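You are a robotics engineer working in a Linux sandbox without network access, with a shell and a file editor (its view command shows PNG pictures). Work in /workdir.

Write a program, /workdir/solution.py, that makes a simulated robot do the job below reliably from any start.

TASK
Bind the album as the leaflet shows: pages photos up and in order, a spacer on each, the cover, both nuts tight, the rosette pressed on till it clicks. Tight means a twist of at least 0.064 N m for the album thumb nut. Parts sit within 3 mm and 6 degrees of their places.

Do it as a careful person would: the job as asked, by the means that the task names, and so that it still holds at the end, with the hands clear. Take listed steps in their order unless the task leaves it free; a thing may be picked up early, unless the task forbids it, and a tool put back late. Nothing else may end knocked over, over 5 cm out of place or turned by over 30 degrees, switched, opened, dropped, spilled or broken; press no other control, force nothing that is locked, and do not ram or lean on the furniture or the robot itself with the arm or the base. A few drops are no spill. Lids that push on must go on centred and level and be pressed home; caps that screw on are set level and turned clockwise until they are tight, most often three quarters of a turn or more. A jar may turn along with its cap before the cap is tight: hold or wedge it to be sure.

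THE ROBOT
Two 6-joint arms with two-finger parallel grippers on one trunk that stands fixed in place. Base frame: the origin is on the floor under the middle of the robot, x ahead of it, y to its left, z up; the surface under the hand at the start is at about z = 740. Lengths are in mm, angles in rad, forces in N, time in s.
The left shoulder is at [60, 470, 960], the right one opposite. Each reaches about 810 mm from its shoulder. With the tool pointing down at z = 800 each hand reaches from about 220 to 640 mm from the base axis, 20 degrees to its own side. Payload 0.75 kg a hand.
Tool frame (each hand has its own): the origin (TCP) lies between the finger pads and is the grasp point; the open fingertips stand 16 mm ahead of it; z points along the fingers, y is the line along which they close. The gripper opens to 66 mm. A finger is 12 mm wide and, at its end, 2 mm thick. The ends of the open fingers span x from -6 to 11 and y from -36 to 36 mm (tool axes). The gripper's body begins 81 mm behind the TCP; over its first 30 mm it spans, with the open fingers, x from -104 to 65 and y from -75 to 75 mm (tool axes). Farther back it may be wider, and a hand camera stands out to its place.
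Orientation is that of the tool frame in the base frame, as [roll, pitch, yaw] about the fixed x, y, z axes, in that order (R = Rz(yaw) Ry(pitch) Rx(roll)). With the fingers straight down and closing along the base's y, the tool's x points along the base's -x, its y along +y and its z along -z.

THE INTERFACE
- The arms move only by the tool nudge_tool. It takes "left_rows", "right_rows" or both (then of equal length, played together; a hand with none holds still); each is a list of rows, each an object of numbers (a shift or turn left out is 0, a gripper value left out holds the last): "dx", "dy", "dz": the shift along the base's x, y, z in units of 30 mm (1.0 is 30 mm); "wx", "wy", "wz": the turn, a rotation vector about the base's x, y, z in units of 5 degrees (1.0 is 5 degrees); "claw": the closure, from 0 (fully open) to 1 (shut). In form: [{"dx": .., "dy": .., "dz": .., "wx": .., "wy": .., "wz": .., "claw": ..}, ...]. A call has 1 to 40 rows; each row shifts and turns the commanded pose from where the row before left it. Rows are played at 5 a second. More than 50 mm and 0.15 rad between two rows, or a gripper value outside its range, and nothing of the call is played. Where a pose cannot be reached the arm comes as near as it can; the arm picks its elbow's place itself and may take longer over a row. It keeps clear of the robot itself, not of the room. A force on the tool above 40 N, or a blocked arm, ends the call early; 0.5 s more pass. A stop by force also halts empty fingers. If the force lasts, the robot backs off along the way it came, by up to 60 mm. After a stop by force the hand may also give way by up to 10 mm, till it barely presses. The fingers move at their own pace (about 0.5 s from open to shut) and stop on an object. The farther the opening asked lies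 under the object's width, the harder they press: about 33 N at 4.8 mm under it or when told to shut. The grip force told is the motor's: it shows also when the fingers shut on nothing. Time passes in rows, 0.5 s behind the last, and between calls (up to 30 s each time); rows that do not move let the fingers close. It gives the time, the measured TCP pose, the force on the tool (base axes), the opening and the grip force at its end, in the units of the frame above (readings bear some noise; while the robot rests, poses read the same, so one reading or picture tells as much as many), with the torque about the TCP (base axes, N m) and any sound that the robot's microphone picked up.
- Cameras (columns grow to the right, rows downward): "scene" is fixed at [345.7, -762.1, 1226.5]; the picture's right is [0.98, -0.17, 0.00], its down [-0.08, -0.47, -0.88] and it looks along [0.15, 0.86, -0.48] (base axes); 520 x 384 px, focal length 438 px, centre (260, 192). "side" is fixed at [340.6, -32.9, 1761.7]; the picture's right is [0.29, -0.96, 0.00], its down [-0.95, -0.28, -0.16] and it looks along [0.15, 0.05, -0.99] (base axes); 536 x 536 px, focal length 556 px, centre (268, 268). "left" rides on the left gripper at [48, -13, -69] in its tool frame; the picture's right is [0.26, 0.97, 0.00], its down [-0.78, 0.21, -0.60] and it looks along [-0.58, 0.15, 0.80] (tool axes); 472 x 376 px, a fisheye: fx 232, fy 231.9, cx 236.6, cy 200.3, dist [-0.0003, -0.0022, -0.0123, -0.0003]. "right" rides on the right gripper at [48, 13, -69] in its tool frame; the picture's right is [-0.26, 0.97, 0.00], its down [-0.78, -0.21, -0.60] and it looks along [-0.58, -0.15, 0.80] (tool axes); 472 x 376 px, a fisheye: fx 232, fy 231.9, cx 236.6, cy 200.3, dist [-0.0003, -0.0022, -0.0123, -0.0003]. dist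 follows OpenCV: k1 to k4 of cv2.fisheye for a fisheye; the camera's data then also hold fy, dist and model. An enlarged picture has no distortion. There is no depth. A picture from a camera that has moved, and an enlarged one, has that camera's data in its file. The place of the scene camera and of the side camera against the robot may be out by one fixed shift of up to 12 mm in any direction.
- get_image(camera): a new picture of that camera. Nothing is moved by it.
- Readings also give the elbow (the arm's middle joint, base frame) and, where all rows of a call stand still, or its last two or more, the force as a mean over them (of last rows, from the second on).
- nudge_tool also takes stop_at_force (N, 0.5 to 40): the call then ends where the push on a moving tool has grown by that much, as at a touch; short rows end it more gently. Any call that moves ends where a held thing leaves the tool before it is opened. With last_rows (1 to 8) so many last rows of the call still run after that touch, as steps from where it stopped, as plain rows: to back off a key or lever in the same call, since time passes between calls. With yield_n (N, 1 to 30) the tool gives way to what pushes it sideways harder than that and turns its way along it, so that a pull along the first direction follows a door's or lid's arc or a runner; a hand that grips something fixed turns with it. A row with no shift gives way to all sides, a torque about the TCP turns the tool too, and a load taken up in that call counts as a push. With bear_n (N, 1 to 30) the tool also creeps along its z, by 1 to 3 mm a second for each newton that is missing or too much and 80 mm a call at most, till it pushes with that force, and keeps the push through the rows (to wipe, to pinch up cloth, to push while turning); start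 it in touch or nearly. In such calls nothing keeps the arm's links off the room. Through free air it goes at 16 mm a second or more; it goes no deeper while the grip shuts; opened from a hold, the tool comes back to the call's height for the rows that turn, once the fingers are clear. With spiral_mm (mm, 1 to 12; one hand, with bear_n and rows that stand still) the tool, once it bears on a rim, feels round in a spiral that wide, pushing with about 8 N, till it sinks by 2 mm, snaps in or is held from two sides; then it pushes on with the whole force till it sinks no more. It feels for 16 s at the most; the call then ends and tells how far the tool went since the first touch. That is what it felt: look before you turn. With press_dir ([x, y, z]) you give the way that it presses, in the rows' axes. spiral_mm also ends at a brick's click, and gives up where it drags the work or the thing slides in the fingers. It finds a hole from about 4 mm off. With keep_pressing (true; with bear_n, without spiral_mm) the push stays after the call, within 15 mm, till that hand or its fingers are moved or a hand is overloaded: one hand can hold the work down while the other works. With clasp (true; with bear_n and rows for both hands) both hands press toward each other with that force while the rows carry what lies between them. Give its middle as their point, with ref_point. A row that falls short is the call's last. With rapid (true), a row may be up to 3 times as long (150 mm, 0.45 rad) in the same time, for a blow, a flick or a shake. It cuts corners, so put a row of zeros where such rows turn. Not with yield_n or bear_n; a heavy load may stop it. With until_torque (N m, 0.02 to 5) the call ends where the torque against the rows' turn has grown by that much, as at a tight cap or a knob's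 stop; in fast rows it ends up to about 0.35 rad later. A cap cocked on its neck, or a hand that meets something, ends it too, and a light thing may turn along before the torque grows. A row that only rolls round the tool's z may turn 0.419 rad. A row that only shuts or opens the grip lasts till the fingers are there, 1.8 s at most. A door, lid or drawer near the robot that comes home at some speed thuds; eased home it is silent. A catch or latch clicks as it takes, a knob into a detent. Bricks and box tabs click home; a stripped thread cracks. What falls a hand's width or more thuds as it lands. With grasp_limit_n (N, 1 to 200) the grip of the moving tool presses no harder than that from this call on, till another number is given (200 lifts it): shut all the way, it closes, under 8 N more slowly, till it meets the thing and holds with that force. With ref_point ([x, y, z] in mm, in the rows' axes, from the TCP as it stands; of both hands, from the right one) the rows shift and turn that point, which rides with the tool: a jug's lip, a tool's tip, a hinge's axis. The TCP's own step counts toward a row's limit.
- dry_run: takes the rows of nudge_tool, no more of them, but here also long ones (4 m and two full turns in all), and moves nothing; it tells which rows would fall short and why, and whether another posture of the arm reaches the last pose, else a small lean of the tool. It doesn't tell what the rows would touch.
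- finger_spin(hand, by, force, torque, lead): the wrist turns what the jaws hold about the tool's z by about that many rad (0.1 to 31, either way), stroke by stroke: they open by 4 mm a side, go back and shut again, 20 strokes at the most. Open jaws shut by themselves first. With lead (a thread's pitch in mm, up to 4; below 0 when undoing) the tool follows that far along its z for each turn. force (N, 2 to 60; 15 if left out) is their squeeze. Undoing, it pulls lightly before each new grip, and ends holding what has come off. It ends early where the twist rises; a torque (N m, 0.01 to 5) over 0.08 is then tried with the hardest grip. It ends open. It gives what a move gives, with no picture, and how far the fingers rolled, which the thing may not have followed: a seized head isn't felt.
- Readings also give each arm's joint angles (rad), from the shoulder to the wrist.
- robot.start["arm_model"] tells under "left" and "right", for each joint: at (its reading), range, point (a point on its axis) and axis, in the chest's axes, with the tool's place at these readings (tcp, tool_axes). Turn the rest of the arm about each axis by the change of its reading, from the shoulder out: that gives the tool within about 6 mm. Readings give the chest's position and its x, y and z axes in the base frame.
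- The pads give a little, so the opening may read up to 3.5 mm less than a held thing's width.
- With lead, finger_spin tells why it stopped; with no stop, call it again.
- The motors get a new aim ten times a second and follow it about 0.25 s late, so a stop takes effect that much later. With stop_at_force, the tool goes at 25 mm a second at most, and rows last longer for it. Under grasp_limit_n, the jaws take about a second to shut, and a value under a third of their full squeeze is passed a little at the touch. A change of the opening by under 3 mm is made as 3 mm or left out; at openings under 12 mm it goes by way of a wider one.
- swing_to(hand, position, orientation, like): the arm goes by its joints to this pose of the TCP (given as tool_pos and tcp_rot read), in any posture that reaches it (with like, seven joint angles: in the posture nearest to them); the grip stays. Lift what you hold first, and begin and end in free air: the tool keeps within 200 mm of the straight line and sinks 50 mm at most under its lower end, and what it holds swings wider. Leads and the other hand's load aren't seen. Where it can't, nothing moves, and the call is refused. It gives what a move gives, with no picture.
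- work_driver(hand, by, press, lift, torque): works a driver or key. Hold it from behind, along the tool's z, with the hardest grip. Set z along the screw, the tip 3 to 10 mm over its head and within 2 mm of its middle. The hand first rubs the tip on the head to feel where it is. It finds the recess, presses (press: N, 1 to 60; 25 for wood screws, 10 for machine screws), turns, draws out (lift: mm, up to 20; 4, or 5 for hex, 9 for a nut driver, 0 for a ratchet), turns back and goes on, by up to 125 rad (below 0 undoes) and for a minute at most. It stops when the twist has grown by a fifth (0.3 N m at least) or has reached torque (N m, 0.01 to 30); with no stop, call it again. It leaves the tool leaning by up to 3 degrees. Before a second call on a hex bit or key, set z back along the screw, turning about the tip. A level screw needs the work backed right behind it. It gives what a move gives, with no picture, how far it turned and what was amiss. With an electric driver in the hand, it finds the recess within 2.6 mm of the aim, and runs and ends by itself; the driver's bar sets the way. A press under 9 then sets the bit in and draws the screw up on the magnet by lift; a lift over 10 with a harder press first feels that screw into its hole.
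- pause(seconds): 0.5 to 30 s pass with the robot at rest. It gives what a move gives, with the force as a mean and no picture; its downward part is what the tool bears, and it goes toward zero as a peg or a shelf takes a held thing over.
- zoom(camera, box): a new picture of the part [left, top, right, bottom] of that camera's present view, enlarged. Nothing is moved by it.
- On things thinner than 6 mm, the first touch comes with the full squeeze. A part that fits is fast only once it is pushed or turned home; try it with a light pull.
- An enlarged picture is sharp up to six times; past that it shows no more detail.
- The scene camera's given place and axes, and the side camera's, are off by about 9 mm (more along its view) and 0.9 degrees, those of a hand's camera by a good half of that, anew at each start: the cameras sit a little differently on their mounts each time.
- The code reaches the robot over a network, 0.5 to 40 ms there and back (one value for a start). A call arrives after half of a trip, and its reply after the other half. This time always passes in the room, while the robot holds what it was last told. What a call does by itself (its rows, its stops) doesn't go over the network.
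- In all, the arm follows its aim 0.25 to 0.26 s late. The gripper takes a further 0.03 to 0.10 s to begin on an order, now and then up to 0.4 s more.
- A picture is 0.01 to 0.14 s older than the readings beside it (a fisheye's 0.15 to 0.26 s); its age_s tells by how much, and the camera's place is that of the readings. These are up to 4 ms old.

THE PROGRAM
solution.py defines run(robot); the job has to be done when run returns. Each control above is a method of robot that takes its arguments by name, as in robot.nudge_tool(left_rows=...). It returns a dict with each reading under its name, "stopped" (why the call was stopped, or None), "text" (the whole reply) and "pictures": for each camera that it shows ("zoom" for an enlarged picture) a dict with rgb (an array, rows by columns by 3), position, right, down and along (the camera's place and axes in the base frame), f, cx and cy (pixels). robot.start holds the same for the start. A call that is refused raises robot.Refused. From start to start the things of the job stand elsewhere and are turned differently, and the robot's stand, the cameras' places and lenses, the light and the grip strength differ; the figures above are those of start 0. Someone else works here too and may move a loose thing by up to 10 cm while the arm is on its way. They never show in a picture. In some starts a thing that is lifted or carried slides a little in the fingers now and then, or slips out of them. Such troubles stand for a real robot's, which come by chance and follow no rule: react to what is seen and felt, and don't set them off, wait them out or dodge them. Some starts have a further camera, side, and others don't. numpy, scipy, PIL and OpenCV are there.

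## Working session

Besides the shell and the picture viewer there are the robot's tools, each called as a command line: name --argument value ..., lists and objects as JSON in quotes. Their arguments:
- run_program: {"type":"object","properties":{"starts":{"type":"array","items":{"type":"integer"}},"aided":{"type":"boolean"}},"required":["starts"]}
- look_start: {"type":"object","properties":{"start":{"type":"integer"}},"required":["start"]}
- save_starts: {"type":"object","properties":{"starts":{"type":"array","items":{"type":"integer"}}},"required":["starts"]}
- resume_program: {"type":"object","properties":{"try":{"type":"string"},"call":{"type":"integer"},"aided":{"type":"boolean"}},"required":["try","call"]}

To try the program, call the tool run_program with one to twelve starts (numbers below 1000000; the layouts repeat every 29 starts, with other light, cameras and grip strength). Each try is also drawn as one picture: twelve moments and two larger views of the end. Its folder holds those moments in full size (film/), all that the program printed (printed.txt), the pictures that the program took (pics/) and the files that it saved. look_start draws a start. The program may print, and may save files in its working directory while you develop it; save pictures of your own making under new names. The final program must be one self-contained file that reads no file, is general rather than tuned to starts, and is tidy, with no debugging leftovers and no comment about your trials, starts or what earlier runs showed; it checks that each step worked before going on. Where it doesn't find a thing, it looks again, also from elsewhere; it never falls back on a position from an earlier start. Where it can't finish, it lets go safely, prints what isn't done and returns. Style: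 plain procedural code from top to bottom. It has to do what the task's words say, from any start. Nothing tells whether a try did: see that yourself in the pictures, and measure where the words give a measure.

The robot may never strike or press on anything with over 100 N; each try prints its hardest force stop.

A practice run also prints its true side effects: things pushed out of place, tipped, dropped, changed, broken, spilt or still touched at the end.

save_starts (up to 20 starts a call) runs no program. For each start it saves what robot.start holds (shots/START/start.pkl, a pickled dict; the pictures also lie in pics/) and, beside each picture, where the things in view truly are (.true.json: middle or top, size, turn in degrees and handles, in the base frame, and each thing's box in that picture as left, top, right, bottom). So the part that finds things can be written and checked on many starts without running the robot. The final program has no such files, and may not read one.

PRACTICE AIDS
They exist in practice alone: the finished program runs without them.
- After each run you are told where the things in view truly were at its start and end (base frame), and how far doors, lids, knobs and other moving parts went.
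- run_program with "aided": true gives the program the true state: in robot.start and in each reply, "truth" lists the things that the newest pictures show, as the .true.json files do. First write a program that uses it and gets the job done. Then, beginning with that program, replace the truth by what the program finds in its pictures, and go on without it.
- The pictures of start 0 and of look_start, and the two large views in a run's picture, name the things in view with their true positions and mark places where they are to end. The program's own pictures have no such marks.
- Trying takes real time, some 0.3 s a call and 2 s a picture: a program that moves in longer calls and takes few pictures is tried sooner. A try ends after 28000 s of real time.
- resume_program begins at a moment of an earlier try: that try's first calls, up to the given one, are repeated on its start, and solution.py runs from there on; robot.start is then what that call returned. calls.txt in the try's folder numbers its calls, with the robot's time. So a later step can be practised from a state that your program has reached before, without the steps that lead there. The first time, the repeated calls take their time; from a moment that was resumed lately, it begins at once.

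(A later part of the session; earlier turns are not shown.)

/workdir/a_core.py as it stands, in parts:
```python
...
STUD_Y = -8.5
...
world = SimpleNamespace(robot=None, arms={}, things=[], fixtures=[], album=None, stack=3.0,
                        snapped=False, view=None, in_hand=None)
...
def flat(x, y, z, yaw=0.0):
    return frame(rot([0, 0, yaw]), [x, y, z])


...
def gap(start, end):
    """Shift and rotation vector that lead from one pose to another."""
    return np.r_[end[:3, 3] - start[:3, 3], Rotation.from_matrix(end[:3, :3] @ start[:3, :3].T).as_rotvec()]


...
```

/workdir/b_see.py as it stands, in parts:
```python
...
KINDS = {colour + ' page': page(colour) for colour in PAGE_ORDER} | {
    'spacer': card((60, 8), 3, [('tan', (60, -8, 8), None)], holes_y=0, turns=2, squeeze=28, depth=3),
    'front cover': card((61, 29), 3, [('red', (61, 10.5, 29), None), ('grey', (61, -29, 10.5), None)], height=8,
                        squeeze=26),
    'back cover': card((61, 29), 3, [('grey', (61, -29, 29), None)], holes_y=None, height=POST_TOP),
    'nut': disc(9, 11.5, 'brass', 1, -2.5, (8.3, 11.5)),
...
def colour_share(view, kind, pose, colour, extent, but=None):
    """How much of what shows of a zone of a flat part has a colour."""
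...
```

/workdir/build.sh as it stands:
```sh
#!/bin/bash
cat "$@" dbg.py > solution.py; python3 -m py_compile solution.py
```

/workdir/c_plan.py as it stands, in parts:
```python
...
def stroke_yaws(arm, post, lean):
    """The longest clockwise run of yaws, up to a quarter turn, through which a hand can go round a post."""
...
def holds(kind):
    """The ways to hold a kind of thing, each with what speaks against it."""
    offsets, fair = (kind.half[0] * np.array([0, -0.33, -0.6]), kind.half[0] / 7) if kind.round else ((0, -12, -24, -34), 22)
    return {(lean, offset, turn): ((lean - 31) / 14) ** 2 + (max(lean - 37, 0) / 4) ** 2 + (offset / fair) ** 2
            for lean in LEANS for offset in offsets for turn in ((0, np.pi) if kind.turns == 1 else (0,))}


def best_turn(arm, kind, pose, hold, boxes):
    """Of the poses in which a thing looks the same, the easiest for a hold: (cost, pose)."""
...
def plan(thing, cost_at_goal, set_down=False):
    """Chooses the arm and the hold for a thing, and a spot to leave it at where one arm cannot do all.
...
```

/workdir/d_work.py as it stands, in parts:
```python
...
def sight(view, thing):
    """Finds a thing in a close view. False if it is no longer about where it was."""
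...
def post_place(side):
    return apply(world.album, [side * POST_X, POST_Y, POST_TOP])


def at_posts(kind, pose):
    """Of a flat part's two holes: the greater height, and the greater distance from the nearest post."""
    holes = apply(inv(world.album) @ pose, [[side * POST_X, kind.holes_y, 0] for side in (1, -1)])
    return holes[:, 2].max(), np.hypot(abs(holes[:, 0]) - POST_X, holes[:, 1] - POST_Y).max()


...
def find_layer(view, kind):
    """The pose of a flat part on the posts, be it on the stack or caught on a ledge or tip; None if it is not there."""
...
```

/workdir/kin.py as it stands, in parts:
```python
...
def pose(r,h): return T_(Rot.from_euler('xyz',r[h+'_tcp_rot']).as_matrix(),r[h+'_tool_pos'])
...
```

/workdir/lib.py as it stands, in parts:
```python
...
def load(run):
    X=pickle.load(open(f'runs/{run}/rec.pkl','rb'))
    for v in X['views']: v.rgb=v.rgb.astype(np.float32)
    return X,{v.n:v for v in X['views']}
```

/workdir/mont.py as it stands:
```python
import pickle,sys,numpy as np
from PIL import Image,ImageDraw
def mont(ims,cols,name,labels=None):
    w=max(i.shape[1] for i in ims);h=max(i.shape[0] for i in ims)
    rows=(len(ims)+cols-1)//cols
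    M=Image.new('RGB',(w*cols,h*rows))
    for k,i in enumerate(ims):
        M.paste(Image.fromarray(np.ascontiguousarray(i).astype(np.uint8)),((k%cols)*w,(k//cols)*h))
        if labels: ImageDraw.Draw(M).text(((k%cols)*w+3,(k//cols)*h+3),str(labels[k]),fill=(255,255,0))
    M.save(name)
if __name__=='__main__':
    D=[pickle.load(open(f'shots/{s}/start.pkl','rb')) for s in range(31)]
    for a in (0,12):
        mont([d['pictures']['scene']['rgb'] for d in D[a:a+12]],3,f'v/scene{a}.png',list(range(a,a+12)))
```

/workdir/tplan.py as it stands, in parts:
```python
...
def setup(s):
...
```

```bash
cd /workdir; cat > t56.py <<'EOF'
from lib import *
exec(open('d_work.py').read())
import io,contextlib
for run in sys.argv[1:]:
    X,V=load(run); S=pickle.load(open(f'runs/{run}/states.pkl','rb'));n0=min(S)
    W=pickle.loads(S[n0]); world.album=W['album']
    o1=[];o2=[];o3=[]
    for v in X['views']:
        for f in v.fits[:1]:
            k=KINDS[f[0]]
            prev=[n for n in S if n<v.n]
            world.stack=pickle.loads(S[max(prev)])['stack'] if prev else 3
            if f[2]==(3,0.04) and f[1]:
                th=SimpleNamespace(name=f[0],kind=k,pose=f[1][0])
                with contextlib.redirect_stdout(io.StringIO()): ok=sight(v,th)
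                if not ok: o1.append((v.n,f[0],round(f[3][1],2)))
                elif np.linalg.norm(th.pose[:2,3]-f[3][0][:2,3])>1: o1.append((v.n,f[0],'diff',gap(f[3][0],th.pose)*K))
            if f[2]==(1,(0.01,0.02)):
                with contextlib.redirect_stdout(io.StringIO()): p=find_layer(v,k)
                o2.append('%s:%s'%(f[0][:3],'NO(%.2f %.2f)'%(f[3][1],colour_share(v,k,f[3][0],*k.zones[0])) if p is None else '%.1f'%(at_posts(k,p)[0]-world.stack)))
    print(run,'sight fails',o1); print('   ',' '.join(o2))
EOF
python3 t56.py 033_start1 033_start3 033_start6 033_start8 033_start11 033_start13 033_start16 033_start27
```

```text
033_start1 sight fails []
    red:1.3 spa:0.8 cre:1.2 spa:0.3 gre:1.0 spa:0.6 pin:0.5 spa:0.5 blu:0.9 blu:1.1 spa:0.6 fro:0.1
033_start3 sight fails [(566, 'nut', np.float64(0.3)), (613, 'nut', np.float64(0.38)), (660, 'nut', np.float64(0.32)), (707, 'nut', np.float64(0.32)), (754, 'nut', np.float64(0.3)), (801, 'nut', np.float64(0.32))]
    red:0.9 spa:1.1 cre:1.4 spa:NO(0.80 0.94) gre:1.5 spa:0.6 pin:1.0 spa:0.7 spa:0.5 spa:0.4 blu:1.3 spa:1.2 fro:1.5
033_start6 sight fails []
    red:1.4 spa:0.6 cre:1.0 spa:0.4 gre:1.1 spa:0.7 pin:0.9 spa:0.4 blu:1.3 blu:1.1 spa:0.6 fro:0.5
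033_start8 sight fails [(106, 'cream page', np.float64(0.63)), (116, 'cream page', np.float64(0.66)), (123, 'cream page', 'diff', array([ -2.03,   0.08,  -5.74, -29.05,  12.73,  -0.77])), (233, 'cream page', np.float64(0.86)), (294, 'cream page', np.float64(0.84)), (353, 'cream page', np.float64(0.84)), (411, 'cream page', np.float64(0.84)), (469, 'cream page', np.float64(0.83))]
    red:0.9 spa:0.3
033_start11 sight fails []
    red:1.4 spa:1.0 cre:0.9 spa:0.2 gre:0.5 spa:0.4 pin:0.8 spa:0.3 blu:1.1 blu:1.0 spa:0.7 fro:1.0
033_start13 sight fails []
    red:1.2 spa:0.7 cre:0.7 spa:0.8 gre:0.8 spa:1.1 pin:0.3 spa:0.6 blu:1.0 blu:1.2 spa:0.8 spa:0.8 fro:-0.4
033_start16 sight fails [(47, 'red page', 'diff', array([-5.03,  2.67,  5.71, -2.67,  0.99, -0.47])), (109, 'red page', np.float64(0.94)), (167, 'red page', np.float64(0.95)), (472, 'pink page', np.float64(0.72)), (481, 'pink page', np.float64(0.66)), (497, 'pink page', np.float64(0.72)), (556, 'pink page', np.float64(0.73))]
    red:NO(0.82 0.11) red:NO(0.81 0.15) red:NO(0.82 0.14) red:NO(0.96 0.09) red:NO(0.97 0.64) red:NO(0.91 0.64) red:NO(0.83 0.64) spa:0.9 cre:NO(0.92 0.95) cre:-0.1 cre:NO(0.91 0.95) cre:0.1 cre:0.4 spa:1.7 gre:1.3 gre:15.8 spa:NO(0.96 0.94) pin:10.1 pin:NO(0.84 0.86) pin:1.2 pin:1.0
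033_start27 sight fails []
    red:1.2 spa:0.6 cre:1.0 spa:0.3 gre:1.0 spa:0.6 pin:1.1 spa:0.5 blu:1.3 blu:1.2 blu:1.4 blu:1.4 blu:1.2 blu:1.0 spa:0.8 fro:2.1
```

```bash
cd /workdir; ./build.sh a_core.py b_see.py c_plan.py d_work.py && python3 -m pyflakes solution.py 2>/dev/null | head; python3 - <<'EOF'
exec(open('/workdir/solution.py').read())
print([ (h,round(c,1)) for h,c in holds(KINDS['rosette']).items()][-6:])
EOF
```

```text
[((42, np.float64(0.0), 0), np.float64(2.2)), ((42, np.float64(-4.95), 0), np.float64(7.5)), ((42, np.float64(-9.0), 0), np.float64(19.8)), ((44, np.float64(0.0), 0), np.float64(3.9)), ((44, np.float64(-4.95), 0), np.float64(9.3)), ((44, np.float64(-9.0), 0), np.float64(21.6))]
```

```bash
cd /workdir; cat tplan.py
```

```text
from lib import *
import json,glob
def setup(s):
    T={}
    for f in glob.glob(f'shots/{s}/pics/*.true.json'):
        for t in json.load(open(f))['things']: T[(t['name'],tuple(t['centre']))]=t
    st=pickle.load(open(f'shots/{s}/start.pkl','rb'))
    B=np.array([k[1] for k in T if 'back' in k[0]][0][:2])+[55,0]
    for n in('left','right'):
        a=world.arms[n]=make_arm(st,n);a.calib[:2]=-B
    world.things=[];world.rails=[];world.album=world.jig=flat(-55,0,0);world.stack=3
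    def add(n,x,y,z): 
        t=SimpleNamespace(name=n,kind=KINDS[n],pose=flat(x,y,z),bound=False);world.things.append(t)
        if n=='spacer': world.rails+=[(t.pose@flat(e*52,0,0),(2,24),7) for e in(1,-1)]
        elif z==7: world.rails+=[(t.pose@flat(e*30,0,0),(2,20),7) for e in(1,-1)]
    for i,(c,p) in enumerate(zip(PAGE_ORDER,((75,245),(-80,155),(-80,335),(75,155),(-80,245)))): add(c+' page',*p,7);add('spacer',-80,-150-48*i,7)
    add('front cover',75,-155,7)
    for w in('nut','rosette'):
        for n,c in T:
            if w in n: add(w,c[0]-B[0],c[1]-B[1],c[2]-752)
    return B
if __name__=='__main__':
  for s in map(int,sys.argv[1:]):
    print('START',s,setup(s));t0=time.time()
    for t in world.things[:11]:
        goal=world.album@flat(0,20 if t.name=='spacer' else 0,world.stack+4)
        cost=lambda arm,hold: best_turn(arm,t.kind,goal,hold,None)[0]
        if t.name!='spacer' or world.stack in(5,25):
            arm,hold,pose,spot=plan(t,cost)
            if spot is not None: t.pose=spot;plan(t,cost)
        t.bound=True;world.stack+=2 if 'page' in t.name else 3
    print(time.time()-t0)
```

```bash
cd /workdir; sed -i 's/world.rails=\[\];world.album=world.jig=flat(-55,0,0)/world.album=flat(-55,0,0);world.fixtures=[(world.album@flat(x,y,0),(12,10),8) for x in (-57,57) for y in (-28,28)]/; s/world.rails+=/world.fixtures+=/g' tplan.py; cat > t57.py <<'EOF'
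from tplan import *
exec(open('d_work.py').read())
for s in map(int,sys.argv[1:]):
    print('START',s,setup(s),[t.pose[:3,3] for t in world.things[11:]]);t0=time.time()
    for t in world.things[:11]: t.bound=True
    world.stack=31
    for t,side in zip(world.things[11:],(1,-1,0)):
        if side:
            def cost(arm,hold):
                c=len(stroke_yaws(arm, post_place(side), hold[0])); return 80/c if c>6 else np.inf
        else: cost=lambda arm,hold: best_turn(arm,t.kind,world.album@flat(0,STUD_Y,31),hold,None)[0]
        try:
            arm,hold,pose,spot=plan(t,cost)
            if spot is not None: t.pose=spot;plan(t,cost)
        except Trouble as e: print('TROUBLE',e)
        t.bound=True
    print(round(time.time()-t0))
EOF
(python3 t57.py 6 8 11 23 > /tmp/a.txt 2>&1 & python3 t57.py 12 16 28 13 > /tmp/b.txt 2>&1; wait); cat /tmp/a.txt /tmp/b.txt | sed 's/np.float64//g'
```

```text
START 6 [560.  50.] [array([  11., -231.,    0.]), array([  -6., -408.,   -6.]), array([ 169., -240.,   -2.])]
  plan nut 9.8 right (31, (0.0), 0) 0.0 (array([-125.,  -74.,    0.]), (0.0))
  plan nut 3.8 left (31, (0.0), 0) -8.0 None
  plan nut 5.9 right (36, (0.0), 0) -30.0 None
  plan rosette 8.8 right (44, (0.0), 0) 15.0 None
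10
START 8 [560. 100.] [array([-192.,  -56.,   -6.]), array([  26., -432.,   -6.]), array([ 151., -263.,    0.])]
  plan nut 3.0 left (31, (0.0), 0) 0.0 None
  plan nut 8.7 right (31, (0.0), 0) -38.0 (array([-125., -100.,    0.]), (0.0))
  plan nut 2.6 left (31, (0.0), 0) 0.0 None
  plan rosette 7.6 right (42, (0.0), 0) 15.0 None
10
START 11 [560. 100.] [array([ -58., -115.,    0.]), array([-122., -397.,   -6.]), array([ 156., -270.,    0.])]
  plan nut 3.1 left (31, (0.0), 0) -22.0 None
  plan nut 8.8 right (31, (0.0), 0) -60.0 (array([-125., -100.,    0.]), (0.0))
  plan nut 2.6 left (31, (0.0), 0) 0.0 None
  plan rosette 7.7 right (42, (0.0), 0) 15.0 None
10
START 23 [560.   0.] [array([ -12., -391.,   -6.]), array([  14., -347.,    0.]), array([  79., -384.,   -1.])]
  plan nut 7.5 right (39, (0.0), 0) -83.0 None
  plan nut 4.0 right (36, (0.0), 0) -15.0 None
  plan rosette 0.1 right (31, (0.0), 0) -15.0 None
6
START 12 [560. 100.] [array([-83., -71.,   0.]), array([-151.,  -66.,    0.]), array([  61., -241.,    0.])]
  plan nut 3.0 left (31, (0.0), 0) 0.0 None
  plan nut 2.6 left (31, (0.0), 0) 0.0 None
  plan rosette 2.5 right (39, (0.0), 0) 0.0 None
3
START 16 [610.   0.] [array([-107.,  -85.,    0.]), array([-147.,  -76.,    0.]), array([  59., -337.,    0.])]
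  plan nut 12.6 left (42, (0.0), 0) -38.0 None
  plan nut 4.3 left (36, (0.0), 0) -45.0 None
  plan rosette 0.1 right (31, (0.0), 0) 0.0 None
6
START 28 [560. 100.] [array([ -80., -435.,   -6.]), array([  28., -399.,   -6.]), array([  67., -329.,    0.])]
  plan nut 9.1 right (31, (0.0), 0) -38.0 (array([-125., -100.,    0.]), (0.0))
  plan nut 3.0 left (31, (0.0), 0) 0.0 None
  plan nut 8.8 right (31, (0.0), 0) -45.0 (array([-125., -100.,    0.]), (0.0))
  plan nut 2.6 left (31, (0.0), 0) 0.0 None
  plan rosette 2.5 right (39, (0.0), 0) 0.0 None
12
START 13 [560. -50.] [array([-150., -390.,   -6.]), array([-111.,  -61.,    0.]), array([ 110., -311.,    0.])]
  plan nut 5.1 right (36, (0.0), 0) -90.0 None
  plan nut 3.1 right (31, (0.0), 0) 15.0 None
  plan rosette 0.0 right (31, (0.0), 0) 0.0 None
3
```

run_program --starts '[32,35,45,37,42,23,12,19,4,7,9,5]' --aided true

```text
start 32: the program ran to its end; ended at 1723 s after 706 calls; force stops 0; side effects: none; picture: runs/034_start32/film.png
truly, at the start (base frame, mm): red album page middle [635.0, 245.0, 755.0], turned -90.0 degrees; spacer strip middle [480.0, -150.0, 754.0], turned -90.0 degrees; cream album page middle [480.0, 155.0, 755.0], turned -90.0 degrees; spacer strip middle [480.0, -198.0, 754.0], turned -90.0 degrees; green album page middle [480.0, 335.0, 755.0], turned -90.0 degrees; spacer strip middle [480.0, -246.0, 754.0], turned -90.0 degrees; pink album page middle [635.0, 155.0, 755.0], turned -90.0 degrees; spacer strip middle [480.0, -294.0, 754.0], turned -90.0 degrees; blue album page middle [480.0, 245.0, 755.0], turned -90.0 degrees; spacer strip middle [480.0, -342.0, 754.0], turned -90.0 degrees; album front cover middle [635.0, -155.0, 757.0], turned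 -90.0 degrees; album thumb nut middle [598.0, -347.0, 752.0], turned 124.0 degrees; album thumb nut middle [332.0, -427.0, 746.0], turned -164.0 degrees; red rosette middle [698.0, -246.0, 752.0], turned 28.0 degrees; album back cover middle [505.0, 0.0, 765.0], turned -90.0 degrees; brown project board middle [560.0, 0.0, 746.0], turned -90.0 degrees
truly, at the end (base frame, mm): red album page middle [494.0, -1.0, 751.0], turned -90.0 degrees; spacer strip middle [494.0, 19.0, 752.0], turned -90.0 degrees; cream album page middle [494.0, -1.0, 756.0], turned -90.0 degrees; spacer strip middle [494.0, 19.0, 757.0], turned -90.0 degrees; green album page middle [494.0, -1.0, 761.0], turned -90.0 degrees; spacer strip middle [494.0, 19.0, 762.0], turned -90.0 degrees; pink album page middle [494.0, -1.0, 766.0], turned -91.0 degrees; spacer strip middle [494.0, 19.0, 767.0], turned -91.0 degrees; blue album page middle [494.0, -1.0, 771.0], turned -91.0 degrees; spacer strip middle [494.0, 19.0, 772.0], turned -91.0 degrees; album front cover middle [494.0, -1.0, 778.0], turned -91.0 degrees; album thumb nut middle [534.0, 19.0, 783.0], turned -138.0 degrees; album thumb nut middle [332.0, -427.0, 746.0], turned -164.0 degrees; red rosette middle [691.0, -246.0, 752.0], turned 28.0 degrees; album back cover middle [494.0, -1.0, 765.0], turned -90.0 degrees; brown project board middle [550.0, -1.0, 746.0], turned -90.0 degrees
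] -139 0 | [495  -1 765] -90 0 |
   shut [ 0. -2. -3.] 16.8  turn 35.0 0.16 1417.9 [535  19 783] -139 0 | [495  -1 765] -90 0 |
  nut 1.0 [ 0.2 -0.5] 31.2 [-551.8    4.2] [535  19 783] -138 0 | [495  -1 765] -90 0 |
  tight? 6.8 0.39 31.2 0.207
   shut [ 0. -2. -3.] 16.8  turn 38.0 0.14 1427.2 [535  19 783] -139 0 | [495  -1 765] -90 0 |
   shut [ 0. -1. -3.] 16.8  turn 37.0 0.15 1434.0 [535  19 783] -139 0 | [495  -1 765] -90 0 |
   shut [ 0. -2. -3.] 16.8  turn 37.0 0.1 1440.6 [535  19 783] -138 0 | [495  -1 765] -90 0 |
   shut [-0. -1. -3.] 16.8  turn 38.0 0.23 1447.3 [535  19 783] -138 0 | [495  -1 765] -90 0 |
  nut 1.0 [-0. -0.] 31.4 [-550.9    4.7] [534  19 783] -138 0 | [494  -1 765] -90 0 |
  tight? 7.21 0.14 31.2 0.238
CHECKPOINT screw_on nut call 585 real 5066
  plan nut 3.1 left (31, np.float64(0.0), 0) 30.0 None
  sight nut 0.28 [-0.3 -1.3 -0.8  4.9 -0.4 -0. ]
  LOOK FOR nut [-57. 328.  29.]
Stopped: not found: nut
Not done: nut, rosette
calls 706 real 5337 08:23 09:52 
.........................................................................................................................................................................................................................................................................................................................................................................................................................................................................................................................................................................................................................................................................................................................................................................................................................................................................................................................................................................................................................................................................................................................................................................................................................................................................................................................................................................................................................................................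...................................................................................................

start 35: the program ran to its end; ended at 1817 s after 844 calls; force stops 0; side effects: none; picture: runs/034_start35/film.png
truly, at the start (base frame, mm): red album page middle [635.0, 295.0, 755.0], turned -90.0 degrees; spacer strip middle [480.0, -100.0, 754.0], turned -90.0 degrees; cream album page middle [480.0, 205.0, 755.0], turned -90.0 degrees; spacer strip middle [480.0, -148.0, 754.0], turned -90.0 degrees; green album page middle [480.0, 385.0, 755.0], turned -90.0 degrees; spacer strip middle [480.0, -196.0, 754.0], turned -90.0 degrees; pink album page middle [635.0, 205.0, 755.0], turned -90.0 degrees; spacer strip middle [480.0, -244.0, 754.0], turned -90.0 degrees; blue album page middle [480.0, 295.0, 755.0], turned -90.0 degrees; spacer strip middle [480.0, -292.0, 754.0], turned -90.0 degrees; album front cover middle [635.0, -105.0, 757.0], turned -90.0 degrees; album thumb nut middle [571.0, -181.0, 752.0], turned -81.0 degrees; album thumb nut middle [554.0, -358.0, 746.0], turned -99.0 degrees; red rosette middle [729.0, -190.0, 750.0], turned -102.0 degrees; album back cover middle [505.0, 50.0, 765.0], turned -90.0 degrees; brown project board middle [560.0, 50.0, 746.0], turned -90.0 degrees
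truly, at the end (base frame, mm): red album page middle [534.0, 40.0, 756.0], turned -74.0 degrees; spacer strip middle [517.0, 47.0, 762.0], turned 21.0 degrees; cream album page middle [482.0, 200.0, 755.0], turned -90.0 degrees; spacer strip middle [483.0, -153.0, 754.0], turned -90.0 degrees; green album page middle [481.0, 380.0, 755.0], turned -90.0 degrees; spacer strip middle [483.0, -201.0, 754.0], turned -90.0 degrees; pink album page middle [637.0, 200.0, 755.0], turned -90.0 degrees; spacer strip middle [483.0, -249.0, 754.0], turned -90.0 degrees; blue album page middle [482.0, 290.0, 755.0], turned -90.0 degrees; spacer strip middle [483.0, -297.0, 754.0], turned -90.0 degrees; album front cover middle [638.0, -110.0, 757.0], turned -90.0 degrees; album thumb nut middle [574.0, -186.0, 752.0], turned -80.0 degrees; album thumb nut middle [554.0, -358.0, 746.0], turned -99.0 degrees; red rosette middle [732.0, -193.0, 750.0], turned -98.0 degrees; grey basket middle [560.0, -550.0, 780.0], turned 180.0 degrees; red t-shirt middle [569.0, -553.0, 776.0], its own corners (two of the hem, then the upper outer ends) [[565.0, -474.0, 745.0], [573.0, -546.0, 745.0], [471.0, -602.0, 745.0], [646.0, -498.0, 745.0]], the middle of its top edge [547.0, -637.0, 749.0], 20% lying open
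18.5]
  LOOK FOR spacer [-69. -19.  65.]
  found spacer True 0.91 [-63.3 -22.4  44. ] [22. 14.]
  plan spacer 0.1 left (31, 0, 0) 22.0 None
  sight spacer 0.41 [  4.5   1.1  -3.7   4.2 -25.   -8.7]
  LOOK FOR spacer [-66. -16.  66.]
  found spacer True 0.92 [-69.3 -29.2  52.8] [23. 21.]
  plan spacer 0.1 left (31, 0, 0) 23.0 None
  sight spacer 0.36 [ 5.5  2.5  1.  11.1 -8.8 13.2]
  LOOK FOR spacer [-71. -20.  74.]
  found spacer True 0.92 [-48.1  -1.1  16.4] [20.  5.]
  plan spacer 1.2 left (18, 0, 0) 20.0 None
  sight spacer 0.4 [ 9.9  2.3 -0.2 12.  -1.7 -2.9]
  LOOK FOR spacer [-50.   1.  36.]
  found spacer True 0.95 [-56.3 -21.6  47.3] [23. 17.]
  plan spacer 0.1 left (31, 0, 0) 23.0 None
  sight spacer 0.38 [ -2.    0.1   0.7  11.6 -11.9  35.5]
  LOOK FOR spacer [-58. -14.  70.]
Stopped: the spacer could not be picked up
Not done: spacer, cream page, spacer, green page, spacer, pink page, spacer, blue page, spacer, front cover, nut, nut, rosette
calls 844 real 2289 08:24 09:02 
.........................................................................................................................................................................................................................................................................................................................................................................................................................................................................................................................................................................................................................................................................................................................................................................................................................................................................................................................................................................................................................................................................................................................................................................................................................................................................................................................................................................................................................................................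...................................................................................................

start 45: the simulator could not run this start; take another

start 37: the program ran to its end; ended at 320 s after 157 calls; force stops 0; side effects: none; picture: runs/034_start37/film.png
truly, at the start (base frame, mm): red album page middle [635.0, 345.0, 755.0], turned -90.0 degrees; spacer strip middle [480.0, -50.0, 754.0], turned -90.0 degrees; cream album page middle [480.0, 255.0, 755.0], turned -90.0 degrees; spacer strip middle [480.0, -98.0, 754.0], turned -90.0 degrees; green album page middle [480.0, 435.0, 755.0], turned -90.0 degrees; spacer strip middle [480.0, -146.0, 754.0], turned -90.0 degrees; pink album page middle [635.0, 255.0, 755.0], turned -90.0 degrees; spacer strip middle [480.0, -194.0, 754.0], turned -90.0 degrees; blue album page middle [480.0, 345.0, 755.0], turned -90.0 degrees; spacer strip middle [480.0, -242.0, 754.0], turned -90.0 degrees; album front cover middle [635.0, -55.0, 757.0], turned -90.0 degrees; album thumb nut middle [368.0, 44.0, 746.0], turned 112.0 degrees; album thumb nut middle [586.0, -332.0, 746.0], turned -149.0 degrees; red rosette middle [711.0, -163.0, 752.0], turned 45.0 degrees; album back cover middle [505.0, 100.0, 765.0], turned -90.0 degrees; brown project board middle [560.0, 100.0, 746.0], turned -90.0 degrees
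truly, at the end (base frame, mm): red album page middle [515.0, 103.0, 771.0], turned -88.0 degrees; spacer strip middle [480.0, -50.0, 754.0], turned -90.0 degrees; cream album page middle [480.0, 255.0, 755.0], turned -90.0 degrees; spacer strip middle [480.0, -98.0, 754.0], turned -90.0 degrees; green album page middle [480.0, 435.0, 755.0], turned -90.0 degrees; spacer strip middle [480.0, -146.0, 754.0], turned -90.0 degrees; pink album page middle [635.0, 255.0, 755.0], turned -90.0 degrees; spacer strip middle [480.0, -194.0, 754.0], turned -90.0 degrees; blue album page middle [480.0, 345.0, 755.0], turned -90.0 degrees; spacer strip middle [480.0, -242.0, 754.0], turned -90.0 degrees; album front cover middle [635.0, -55.0, 757.0], turned -90.0 degrees; album thumb nut middle [368.0, 44.0, 746.0], turned 112.0 degrees; album thumb nut middle [586.0, -332.0, 746.0], turned -149.0 degrees; red rosette middle [711.0, -163.0, 752.0], turned 45.0 degrees; album back cover middle [505.0, 101.0, 765.0], turned -90.0 degrees; brown project board middle [560.0, 100.0, 746.0], turned -90.0 degrees
] 0.0
  plan red page 68.1 left (42, -34, 0) 2.0 None
  sight red page 0.98 [ 0.  -0.  -0.   1.1  0.5  0.5]
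  pick red page [  0.4   4.8  -5.    5.7   9.2 -12.7] [ -0.7   2.   -3.8  -3.2  -0.3 -12.9] 0.0
  plan red page 67.8 left (42, -34, 0) 2.0 None
  sight red page 0.99 [-0.1 -0.1  0.1 -1.5  0.2  0.9]
  pick red page [-0.7  3.1 -4.8  7.8 10.8  0.9] [-0.3  3.  -4.   6.4  6.5  1.7] 0.0
  plan red page 67.4 left (42, -34, 0) 2.0 None
  sight red page 1.0 [ 0.   0.  -0.1  0.1 -0.5 -0. ]
  pick red page [  0.5   5.1  -4.3   2.1  13.8 -11. ] [ -1.    1.8  -5.3  -7.1  -1.5 -18.2] 0.0
  plan red page 66.9 left (42, -34, 0) 2.0 None
  sight red page 0.99 [ 0.   0.1 -0.1 -4.1 -1.8 -0.3]
  pick red page [ -0.7   2.8  -5.1  -5.    7.1 -11.6] [ -0.8   2.8  -4.8  -5.    6.  -10.4] 0.0
Stopped: the red page could not be picked up
Not done: red page, spacer, cream page, spacer, green page, spacer, pink page, spacer, blue page, spacer, front cover, nut, nut, rosette
calls 157 real 436 08:23 08:31 
............................................................................................................................................................................................................................................................................................................................................................................................................................................................................................................................................................................................................................................................................................................................................................................................................................................................................................................................................................................................................................................................................................................................................................................................................................................................................................................................................................................................................................................................................................................................................................

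start 42: the simulator could not run this start; take another

start 23: the program ran to its end; ended at 1286 s after 546 calls; force stops 1, the hardest at 40 N; side effects: none; picture: runs/034_start23/film.png
truly, at the start (base frame, mm): red album page middle [635.0, 245.0, 755.0], turned -90.0 degrees; spacer strip middle [480.0, -150.0, 754.0], turned -90.0 degrees; cream album page middle [480.0, 155.0, 755.0], turned -90.0 degrees; spacer strip middle [480.0, -198.0, 754.0], turned -90.0 degrees; green album page middle [480.0, 335.0, 755.0], turned -90.0 degrees; spacer strip middle [480.0, -246.0, 754.0], turned -90.0 degrees; pink album page middle [635.0, 155.0, 755.0], turned -90.0 degrees; spacer strip middle [480.0, -294.0, 754.0], turned -90.0 degrees; blue album page middle [480.0, 245.0, 755.0], turned -90.0 degrees; spacer strip middle [480.0, -342.0, 754.0], turned -90.0 degrees; album front cover middle [635.0, -155.0, 757.0], turned -90.0 degrees; album thumb nut middle [548.0, -391.0, 746.0], turned 138.0 degrees; album thumb nut middle [574.0, -347.0, 752.0], turned -153.0 degrees; red rosette middle [639.0, -384.0, 751.0], turned 79.0 degrees; album back cover middle [505.0, 0.0, 765.0], turned -90.0 degrees; brown project board middle [560.0, 0.0, 746.0], turned -90.0 degrees
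truly, at the end (base frame, mm): red album page middle [504.0, 0.0, 751.0], turned -90.0 degrees; spacer strip middle [504.0, 20.0, 752.0], turned -90.0 degrees; cream album page middle [505.0, -1.0, 756.0], turned -90.0 degrees; spacer strip middle [505.0, 19.0, 757.0], turned -90.0 degrees; green album page middle [504.0, -1.0, 761.0], turned -90.0 degrees; spacer strip middle [504.0, 19.0, 762.0], turned -90.0 degrees; pink album page middle [505.0, -1.0, 766.0], turned -90.0 degrees; spacer strip middle [505.0, 19.0, 767.0], turned -90.0 degrees; blue album page middle [504.0, 0.0, 771.0], turned -90.0 degrees; spacer strip middle [505.0, 20.0, 772.0], turned -90.0 degrees; album front cover middle [505.0, -1.0, 778.0], turned -91.0 degrees; album thumb nut middle [519.0, -233.0, 755.0], turned 90.0 degrees; album thumb nut middle [574.0, -347.0, 752.0], turned -153.0 degrees; red rosette middle [639.0, -384.0, 751.0], turned 78.0 degrees; album back cover middle [505.0, 0.0, 765.0], turned -90.0 degrees; brown project board middle [560.0, 0.0, 746.0], turned -90.0 degrees
.65 [-1.7  3.8 -4.1  2.   3.6  0. ]
  sight nut 0.57 [-2.9  3.9  1.   1.3  0.   0. ]
  sight nut 0.55 [-2.1 -1.5  2.7  0.1 10.1 -0. ]
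  sight nut 0.48 [-1.3 -1.5 -1.2  2.   1.7 -0. ]
  LOOK FOR nut [ -35. -235.   28.]
  found nut False 0.98 [ -36.7 -234.     0.1] [0. 1.]
  plan nut 6.3 right (39, np.float64(0.0), 0) 0.0 None
  sight nut 0.6 [-1.2  3.5 -4.4  1.4  4.8  0. ]
  sight nut 0.52 [-0.6 -0.3 -3.2 -6.6  8.4 -0. ]
  sight nut 0.5 [-0.5 -0.4 -3.2 -7.2  3.1 -0. ]
  sight nut 0.45 [-1.1 -0.9  1.1 -5.9  9.7 -0. ]
  LOOK FOR nut [ -35. -235.   29.]
  found nut False 0.95 [ -38.2 -231.4   -0.9] [-0.  0.]
  plan nut 6.3 right (39, np.float64(0.0), 0) -0.0 None
  sight nut 0.68 [-0.3  0.2 -1.  -1.8  4.7 -0. ]
  sight nut 0.62 [-1.5  0.2  4.  -4.2  4.7 -0. ]
  sight nut 0.6 [-0.4  0.4 -0.7 -1.8  1.8 -0. ]
  sight nut 0.57 [ 1.5 -2.9 -6.3  0.4  7.  -0. ]
  LOOK FOR nut [ -38. -231.   29.]
Stopped: the nut could not be picked up
Not done: nut, nut, rosette
calls 546 real 2241 08:24 09:01 
............................................................................................................................................................................................................................................................................................................................................................................................................................................................................................................................................................................................................................................................................................................................................................................................................................................................................................................................................................................................................................................................................................................................................................................................................................................................................................................................................................................................................................................................................................................................................................

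start 12: the simulator could not run this start; take another

start 19: the program ran to its end; ended at 1915 s after 721 calls; force stops 0; side effects: none; picture: runs/034_start19/film.png
truly, at the start (base frame, mm): red album page middle [635.0, 245.0, 755.0], turned -90.0 degrees; spacer strip middle [480.0, -150.0, 754.0], turned -90.0 degrees; cream album page middle [480.0, 155.0, 755.0], turned -90.0 degrees; spacer strip middle [480.0, -198.0, 754.0], turned -90.0 degrees; green album page middle [480.0, 335.0, 755.0], turned -90.0 degrees; spacer strip middle [480.0, -246.0, 754.0], turned -90.0 degrees; pink album page middle [635.0, 155.0, 755.0], turned -90.0 degrees; spacer strip middle [480.0, -294.0, 754.0], turned -90.0 degrees; blue album page middle [480.0, 245.0, 755.0], turned -90.0 degrees; spacer strip middle [480.0, -342.0, 754.0], turned -90.0 degrees; album front cover middle [635.0, -155.0, 757.0], turned -90.0 degrees; album thumb nut middle [568.0, -378.0, 752.0], turned -102.0 degrees; album thumb nut middle [549.0, -431.0, 746.0], turned 138.0 degrees; red rosette middle [678.0, -235.0, 752.0], turned 16.0 degrees; album back cover middle [505.0, 0.0, 765.0], turned -90.0 degrees; brown project board middle [560.0, 0.0, 746.0], turned -90.0 degrees
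truly, at the end (base frame, mm): red album page middle [404.0, 88.0, 754.0], turned 152.0 degrees; spacer strip middle [421.0, 79.0, 758.0], turned 152.0 degrees; cream album page middle [403.0, 89.0, 759.0], turned 152.0 degrees; spacer strip middle [421.0, 79.0, 763.0], turned 152.0 degrees; green album page middle [403.0, 89.0, 764.0], turned 152.0 degrees; spacer strip middle [420.0, 79.0, 767.0], turned 152.0 degrees; pink album page middle [401.0, 89.0, 769.0], turned 153.0 degrees; spacer strip middle [418.0, 79.0, 772.0], turned 153.0 degrees; blue album page middle [400.0, 88.0, 774.0], turned 153.0 degrees; spacer strip middle [417.0, 79.0, 777.0], turned 153.0 degrees; album front cover middle [399.0, 88.0, 780.0], turned 153.0 degrees; album thumb nut middle [559.0, -375.0, 752.0], turned -101.0 degrees; album thumb nut middle [398.0, 43.0, 786.0], turned 144.0 degrees; red rosette middle [667.0, -231.0, 752.0], turned 17.0 degrees; album back cover middle [401.0, 88.0, 767.0], turned 153.0 degrees; brown project board middle [545.0, 4.0, 746.0], turned -89.0 degrees
  37.7   32.1] [0. 2.]
  plan nut 4.6 left (36, np.float64(0.0), 0) -15.0 None
  sight nut 0.32 [  5.7 -14.9   6.3  -6.5  -8.1   0. ]
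  sight nut 0.38 [ 0.3  2.3 -0.4 -2.4  1.6 -0. ]
  sight nut 0.3 [  6.5 -18.   -3.8  -3.8  -8.5   0. ]
  sight nut 0.28 [  6.4 -12.6   0.4  -1.5  -0.2   0. ]
  LOOK FOR nut [-139.   43.   37.]
  found nut True 1.0 [-136.5   35.7   23.1] [0. 2.]
  plan nut 5.2 left (39, np.float64(0.0), 0) -15.0 None
  sight nut 0.35 [ 1.7  0.4  1.5 -6.1  0.8  0. ]
  sight nut 0.35 [ 1.8  0.3  1.5 -5.1 -4.3  0. ]
  sight nut 0.32 [ 5.  -0.6  6.3  3.7 -2.1  0. ]
  sight nut 0.28 [ 1.9  0.8 -4.2 -2.1 -1.5  0. ]
  LOOK FOR nut [-130.   29.   36.]
  found nut False 0.98 [-130.1    0.8    1.7] [0. 2.]
  plan nut 15.1 left (36, np.float64(0.0), 0) -7.0 None
  sight nut 0 [0. 0. 0. 0. 0. 0.]
  LOOK FOR nut [-120.   -6.   44.]
  found nut True 0.98 [-146.4   41.1   35. ] [0. 2.]
Stopped: the nut could not be picked up
Not done: nut, nut, rosette
calls 721 real 8277 08:23 10:41 
............................................................................................................................................................................................................................................................................................................................................................................................................................................................................................................................................................................................................................................................................................................................................................................................................................................................................................................................................................................................................................................................................................................................................................................................................................................................................................................................................................................................................................................................................................................................................................

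start 4: the program ran to its end; ended at 2140 s after 785 calls; force stops 0; side effects: none; picture: runs/034_start4/film.png
truly, at the start (base frame, mm): red album page middle [635.0, 295.0, 755.0], turned -90.0 degrees; spacer strip middle [480.0, -100.0, 754.0], turned -90.0 degrees; cream album page middle [480.0, 205.0, 755.0], turned -90.0 degrees; spacer strip middle [480.0, -148.0, 754.0], turned -90.0 degrees; green album page middle [480.0, 385.0, 755.0], turned -90.0 degrees; spacer strip middle [480.0, -196.0, 754.0], turned -90.0 degrees; pink album page middle [635.0, 205.0, 755.0], turned -90.0 degrees; spacer strip middle [480.0, -244.0, 754.0], turned -90.0 degrees; blue album page middle [480.0, 295.0, 755.0], turned -90.0 degrees; spacer strip middle [480.0, -292.0, 754.0], turned -90.0 degrees; album front cover middle [635.0, -105.0, 757.0], turned -90.0 degrees; album thumb nut middle [568.0, -326.0, 752.0], turned -89.0 degrees; album thumb nut middle [505.0, -347.0, 746.0], turned -57.0 degrees; red rosette middle [677.0, -301.0, 752.0], turned 66.0 degrees; album back cover middle [505.0, 50.0, 765.0], turned -90.0 degrees; brown project board middle [560.0, 50.0, 746.0], turned -90.0 degrees
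truly, at the end (base frame, mm): red album page middle [507.0, 54.0, 751.0], turned -90.0 degrees; spacer strip middle [508.0, 74.0, 752.0], turned -90.0 degrees; cream album page middle [507.0, 54.0, 756.0], turned -90.0 degrees; spacer strip middle [508.0, 74.0, 757.0], turned -90.0 degrees; green album page middle [508.0, 54.0, 761.0], turned -90.0 degrees; spacer strip middle [508.0, 74.0, 762.0], turned -90.0 degrees; pink album page middle [508.0, 54.0, 766.0], turned -90.0 degrees; spacer strip middle [508.0, 74.0, 767.0], turned -90.0 degrees; blue album page middle [507.0, 54.0, 771.0], turned -90.0 degrees; spacer strip middle [508.0, 74.0, 772.0], turned -90.0 degrees; album front cover middle [508.0, 54.0, 778.0], turned -91.0 degrees; album thumb nut middle [468.0, 74.0, 783.0], turned -26.0 degrees; album thumb nut middle [548.0, 73.0, 783.0], turned -31.0 degrees; red rosette middle [508.0, 45.0, 783.0], turned 95.0 degrees; album back cover middle [508.0, 54.0, 765.0], turned -90.0 degrees; brown project board middle [563.0, 53.0, 746.0], turned -90.0 degrees
51.5    1.9] [-0.  1.]
  plan rosette 0.2 right (36, np.float64(0.0), 0) -0.0 None
  sight rosette 1.0 [-0.1 -0.1  1.9  5.  -0.9  0. ]
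  pick rosette [ 0.4  0.1 -0.1  0.1  4.1 -1.3] [-0.1 -1.  -0.6 -5.4  7.1 -1.7] 29.2
  hold 0.95 [ 0.5  0.3 -0.1 -0.3  2.2  0. ] 29.2
  stud 0.89 [0.6 0.6 5. ]
  above [-1.2 -0.8  3.9 -6.4  1.   3.8]
  hold 0.91 [-0.2 -0.1 -0.1 -4.1  9.8 -0. ] 29.2
  hold 0.86 [ 0.   0.1 -0.1 -0.1 10.8 -0. ] 29.2
  in [ 1.  -0.  -3.5 -3.5  9.5 -7.9]
  touch [ 0.1  0.9  2.8  6.1 -0.1  0. ]
  press 8 [0.2, -0.4, 8.0] [-0.2  0.   1.1 17.9 20.  -8.6] [468  74 783] -26 0 | [548  73 783] -31 0 | [508  45 782] 95 3 | [508  54 765] -90 0 |
   [call 776 nudge_tool] heard: snap
  press 13 [-0.3, -2.2, 14.0] [ -0.4   0.    1.2  25.2  29.6 -14.6] [468  74 783] -26 0 | [548  73 783] -31 0 | [508  45 782] 95 0 | [508  54 765] -90 0 |
  sight rosette 1.0 [-0.2 -0.3  0.9  4.7 -6.7  0. ]
CHECKPOINT press_on rosette call 781 real 9380
The album is bound.
calls 785 real 9388 08:23 11:00 
............................................................................................................................................................................................................................................................................................................................................................................................................................................................................................................................................................................................................................................................................................................................................................................................................................................................................................................................................................................................................................................................................................................................................................................................................................................................................................................................................................................................................................................................................................................................................................

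start 7: the program ran to its end; ended at 135 s after 70 calls; force stops 0; side effects: none; picture: runs/034_start7/film.png
truly, at the start (base frame, mm): red album page middle [635.0, 295.0, 755.0], turned -90.0 degrees; spacer strip middle [480.0, -100.0, 754.0], turned -90.0 degrees; cream album page middle [480.0, 205.0, 755.0], turned -90.0 degrees; spacer strip middle [480.0, -148.0, 754.0], turned -90.0 degrees; green album page middle [480.0, 385.0, 755.0], turned -90.0 degrees; spacer strip middle [480.0, -196.0, 754.0], turned -90.0 degrees; pink album page middle [635.0, 205.0, 755.0], turned -90.0 degrees; spacer strip middle [480.0, -244.0, 754.0], turned -90.0 degrees; blue album page middle [480.0, 295.0, 755.0], turned -90.0 degrees; spacer strip middle [480.0, -292.0, 754.0], turned -90.0 degrees; album front cover middle [635.0, -105.0, 757.0], turned -90.0 degrees; album thumb nut middle [543.0, -349.0, 746.0], turned -158.0 degrees; album thumb nut middle [389.0, 59.0, 746.0], turned -69.0 degrees; red rosette middle [677.0, -235.0, 752.0], turned -46.0 degrees; album back cover middle [505.0, 50.0, 765.0], turned -90.0 degrees; brown project board middle [560.0, 50.0, 746.0], turned -90.0 degrees
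truly, at the end (base frame, mm): red album page middle [635.0, 295.0, 755.0], turned -90.0 degrees; spacer strip middle [480.0, -100.0, 754.0], turned -90.0 degrees; cream album page middle [480.0, 205.0, 755.0], turned -90.0 degrees; spacer strip middle [480.0, -148.0, 754.0], turned -90.0 degrees; green album page middle [480.0, 385.0, 755.0], turned -90.0 degrees; spacer strip middle [480.0, -196.0, 754.0], turned -90.0 degrees; pink album page middle [635.0, 205.0, 755.0], turned -90.0 degrees; spacer strip middle [480.0, -244.0, 754.0], turned -90.0 degrees; blue album page middle [480.0, 295.0, 755.0], turned -90.0 degrees; spacer strip middle [480.0, -292.0, 754.0], turned -90.0 degrees; album front cover middle [635.0, -105.0, 757.0], turned -90.0 degrees; album thumb nut middle [543.0, -349.0, 746.0], turned -158.0 degrees; album thumb nut middle [389.0, 59.0, 746.0], turned -69.0 degrees; red rosette middle [677.0, -235.0, 752.0], turned -46.0 degrees; album back cover middle [505.0, 50.0, 765.0], turned -90.0 degrees; brown project board middle [560.0, 50.0, 746.0], turned -90.0 degrees
 cover True 1.0 [-43.   14.6  18.1] [1. 3.]
  NOLOCK left
  sight back cover 0.75 [ -3.8  -1.4  13.8 -93.1 -28.5  -9.7]
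  sight back cover 0.64 [   9.1   -6.2    3.7 -119.3   40.3  -77.4]
  sight back cover 0.62 [  9.2  -0.8  -0.  -21.4 -16.8   0.3]
  sight back cover 0.6 [ 14.6 -11.1  -6.2 -82.3  22.2 -40. ]
  LOOK FOR back cover [-55.  25.  58.]
  NOLOCK left
  found back cover True 0.99 [-43.2  14.9  18.3] [1. 3.]
  NOLOCK left
  sight back cover 0.67 [ -2.7  -2.   12.6 -61.    2.3  -0.1]
  sight back cover 0.6 [ 10.1  -7.6   2.9 -93.4  43.5 -62.2]
  sight back cover 0.58 [10.1 -1.2  0.  16.6  0.6  3.8]
  sight back cover 0.57 [ 14.9 -11.6  -5.9 -66.9  28.5 -44.6]
  LOOK FOR back cover [-54.  25.  60.]
  NOLOCK left
  found back cover True 1.0 [-43.3  14.6  18. ] [1. 3.]
Stopped: the back cover could not be made out
Not done: red page, spacer, cream page, spacer, green page, spacer, pink page, spacer, blue page, spacer, front cover, nut, nut, rosette
calls 70 real 178 08:23 08:26 
............................................................................................................................................................................................................................................................................................................................................................................................................................................................................................................................................................................................................................................................................................................................................................................................................................................................................................................................................................................................................................................................................................................................................................................................................................................................................................................................................................................................................................................................................................................................................................

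start 9: the program ran to its end; ended at 1975 s after 729 calls; force stops 0; side effects: none; picture: runs/034_start9/film.png
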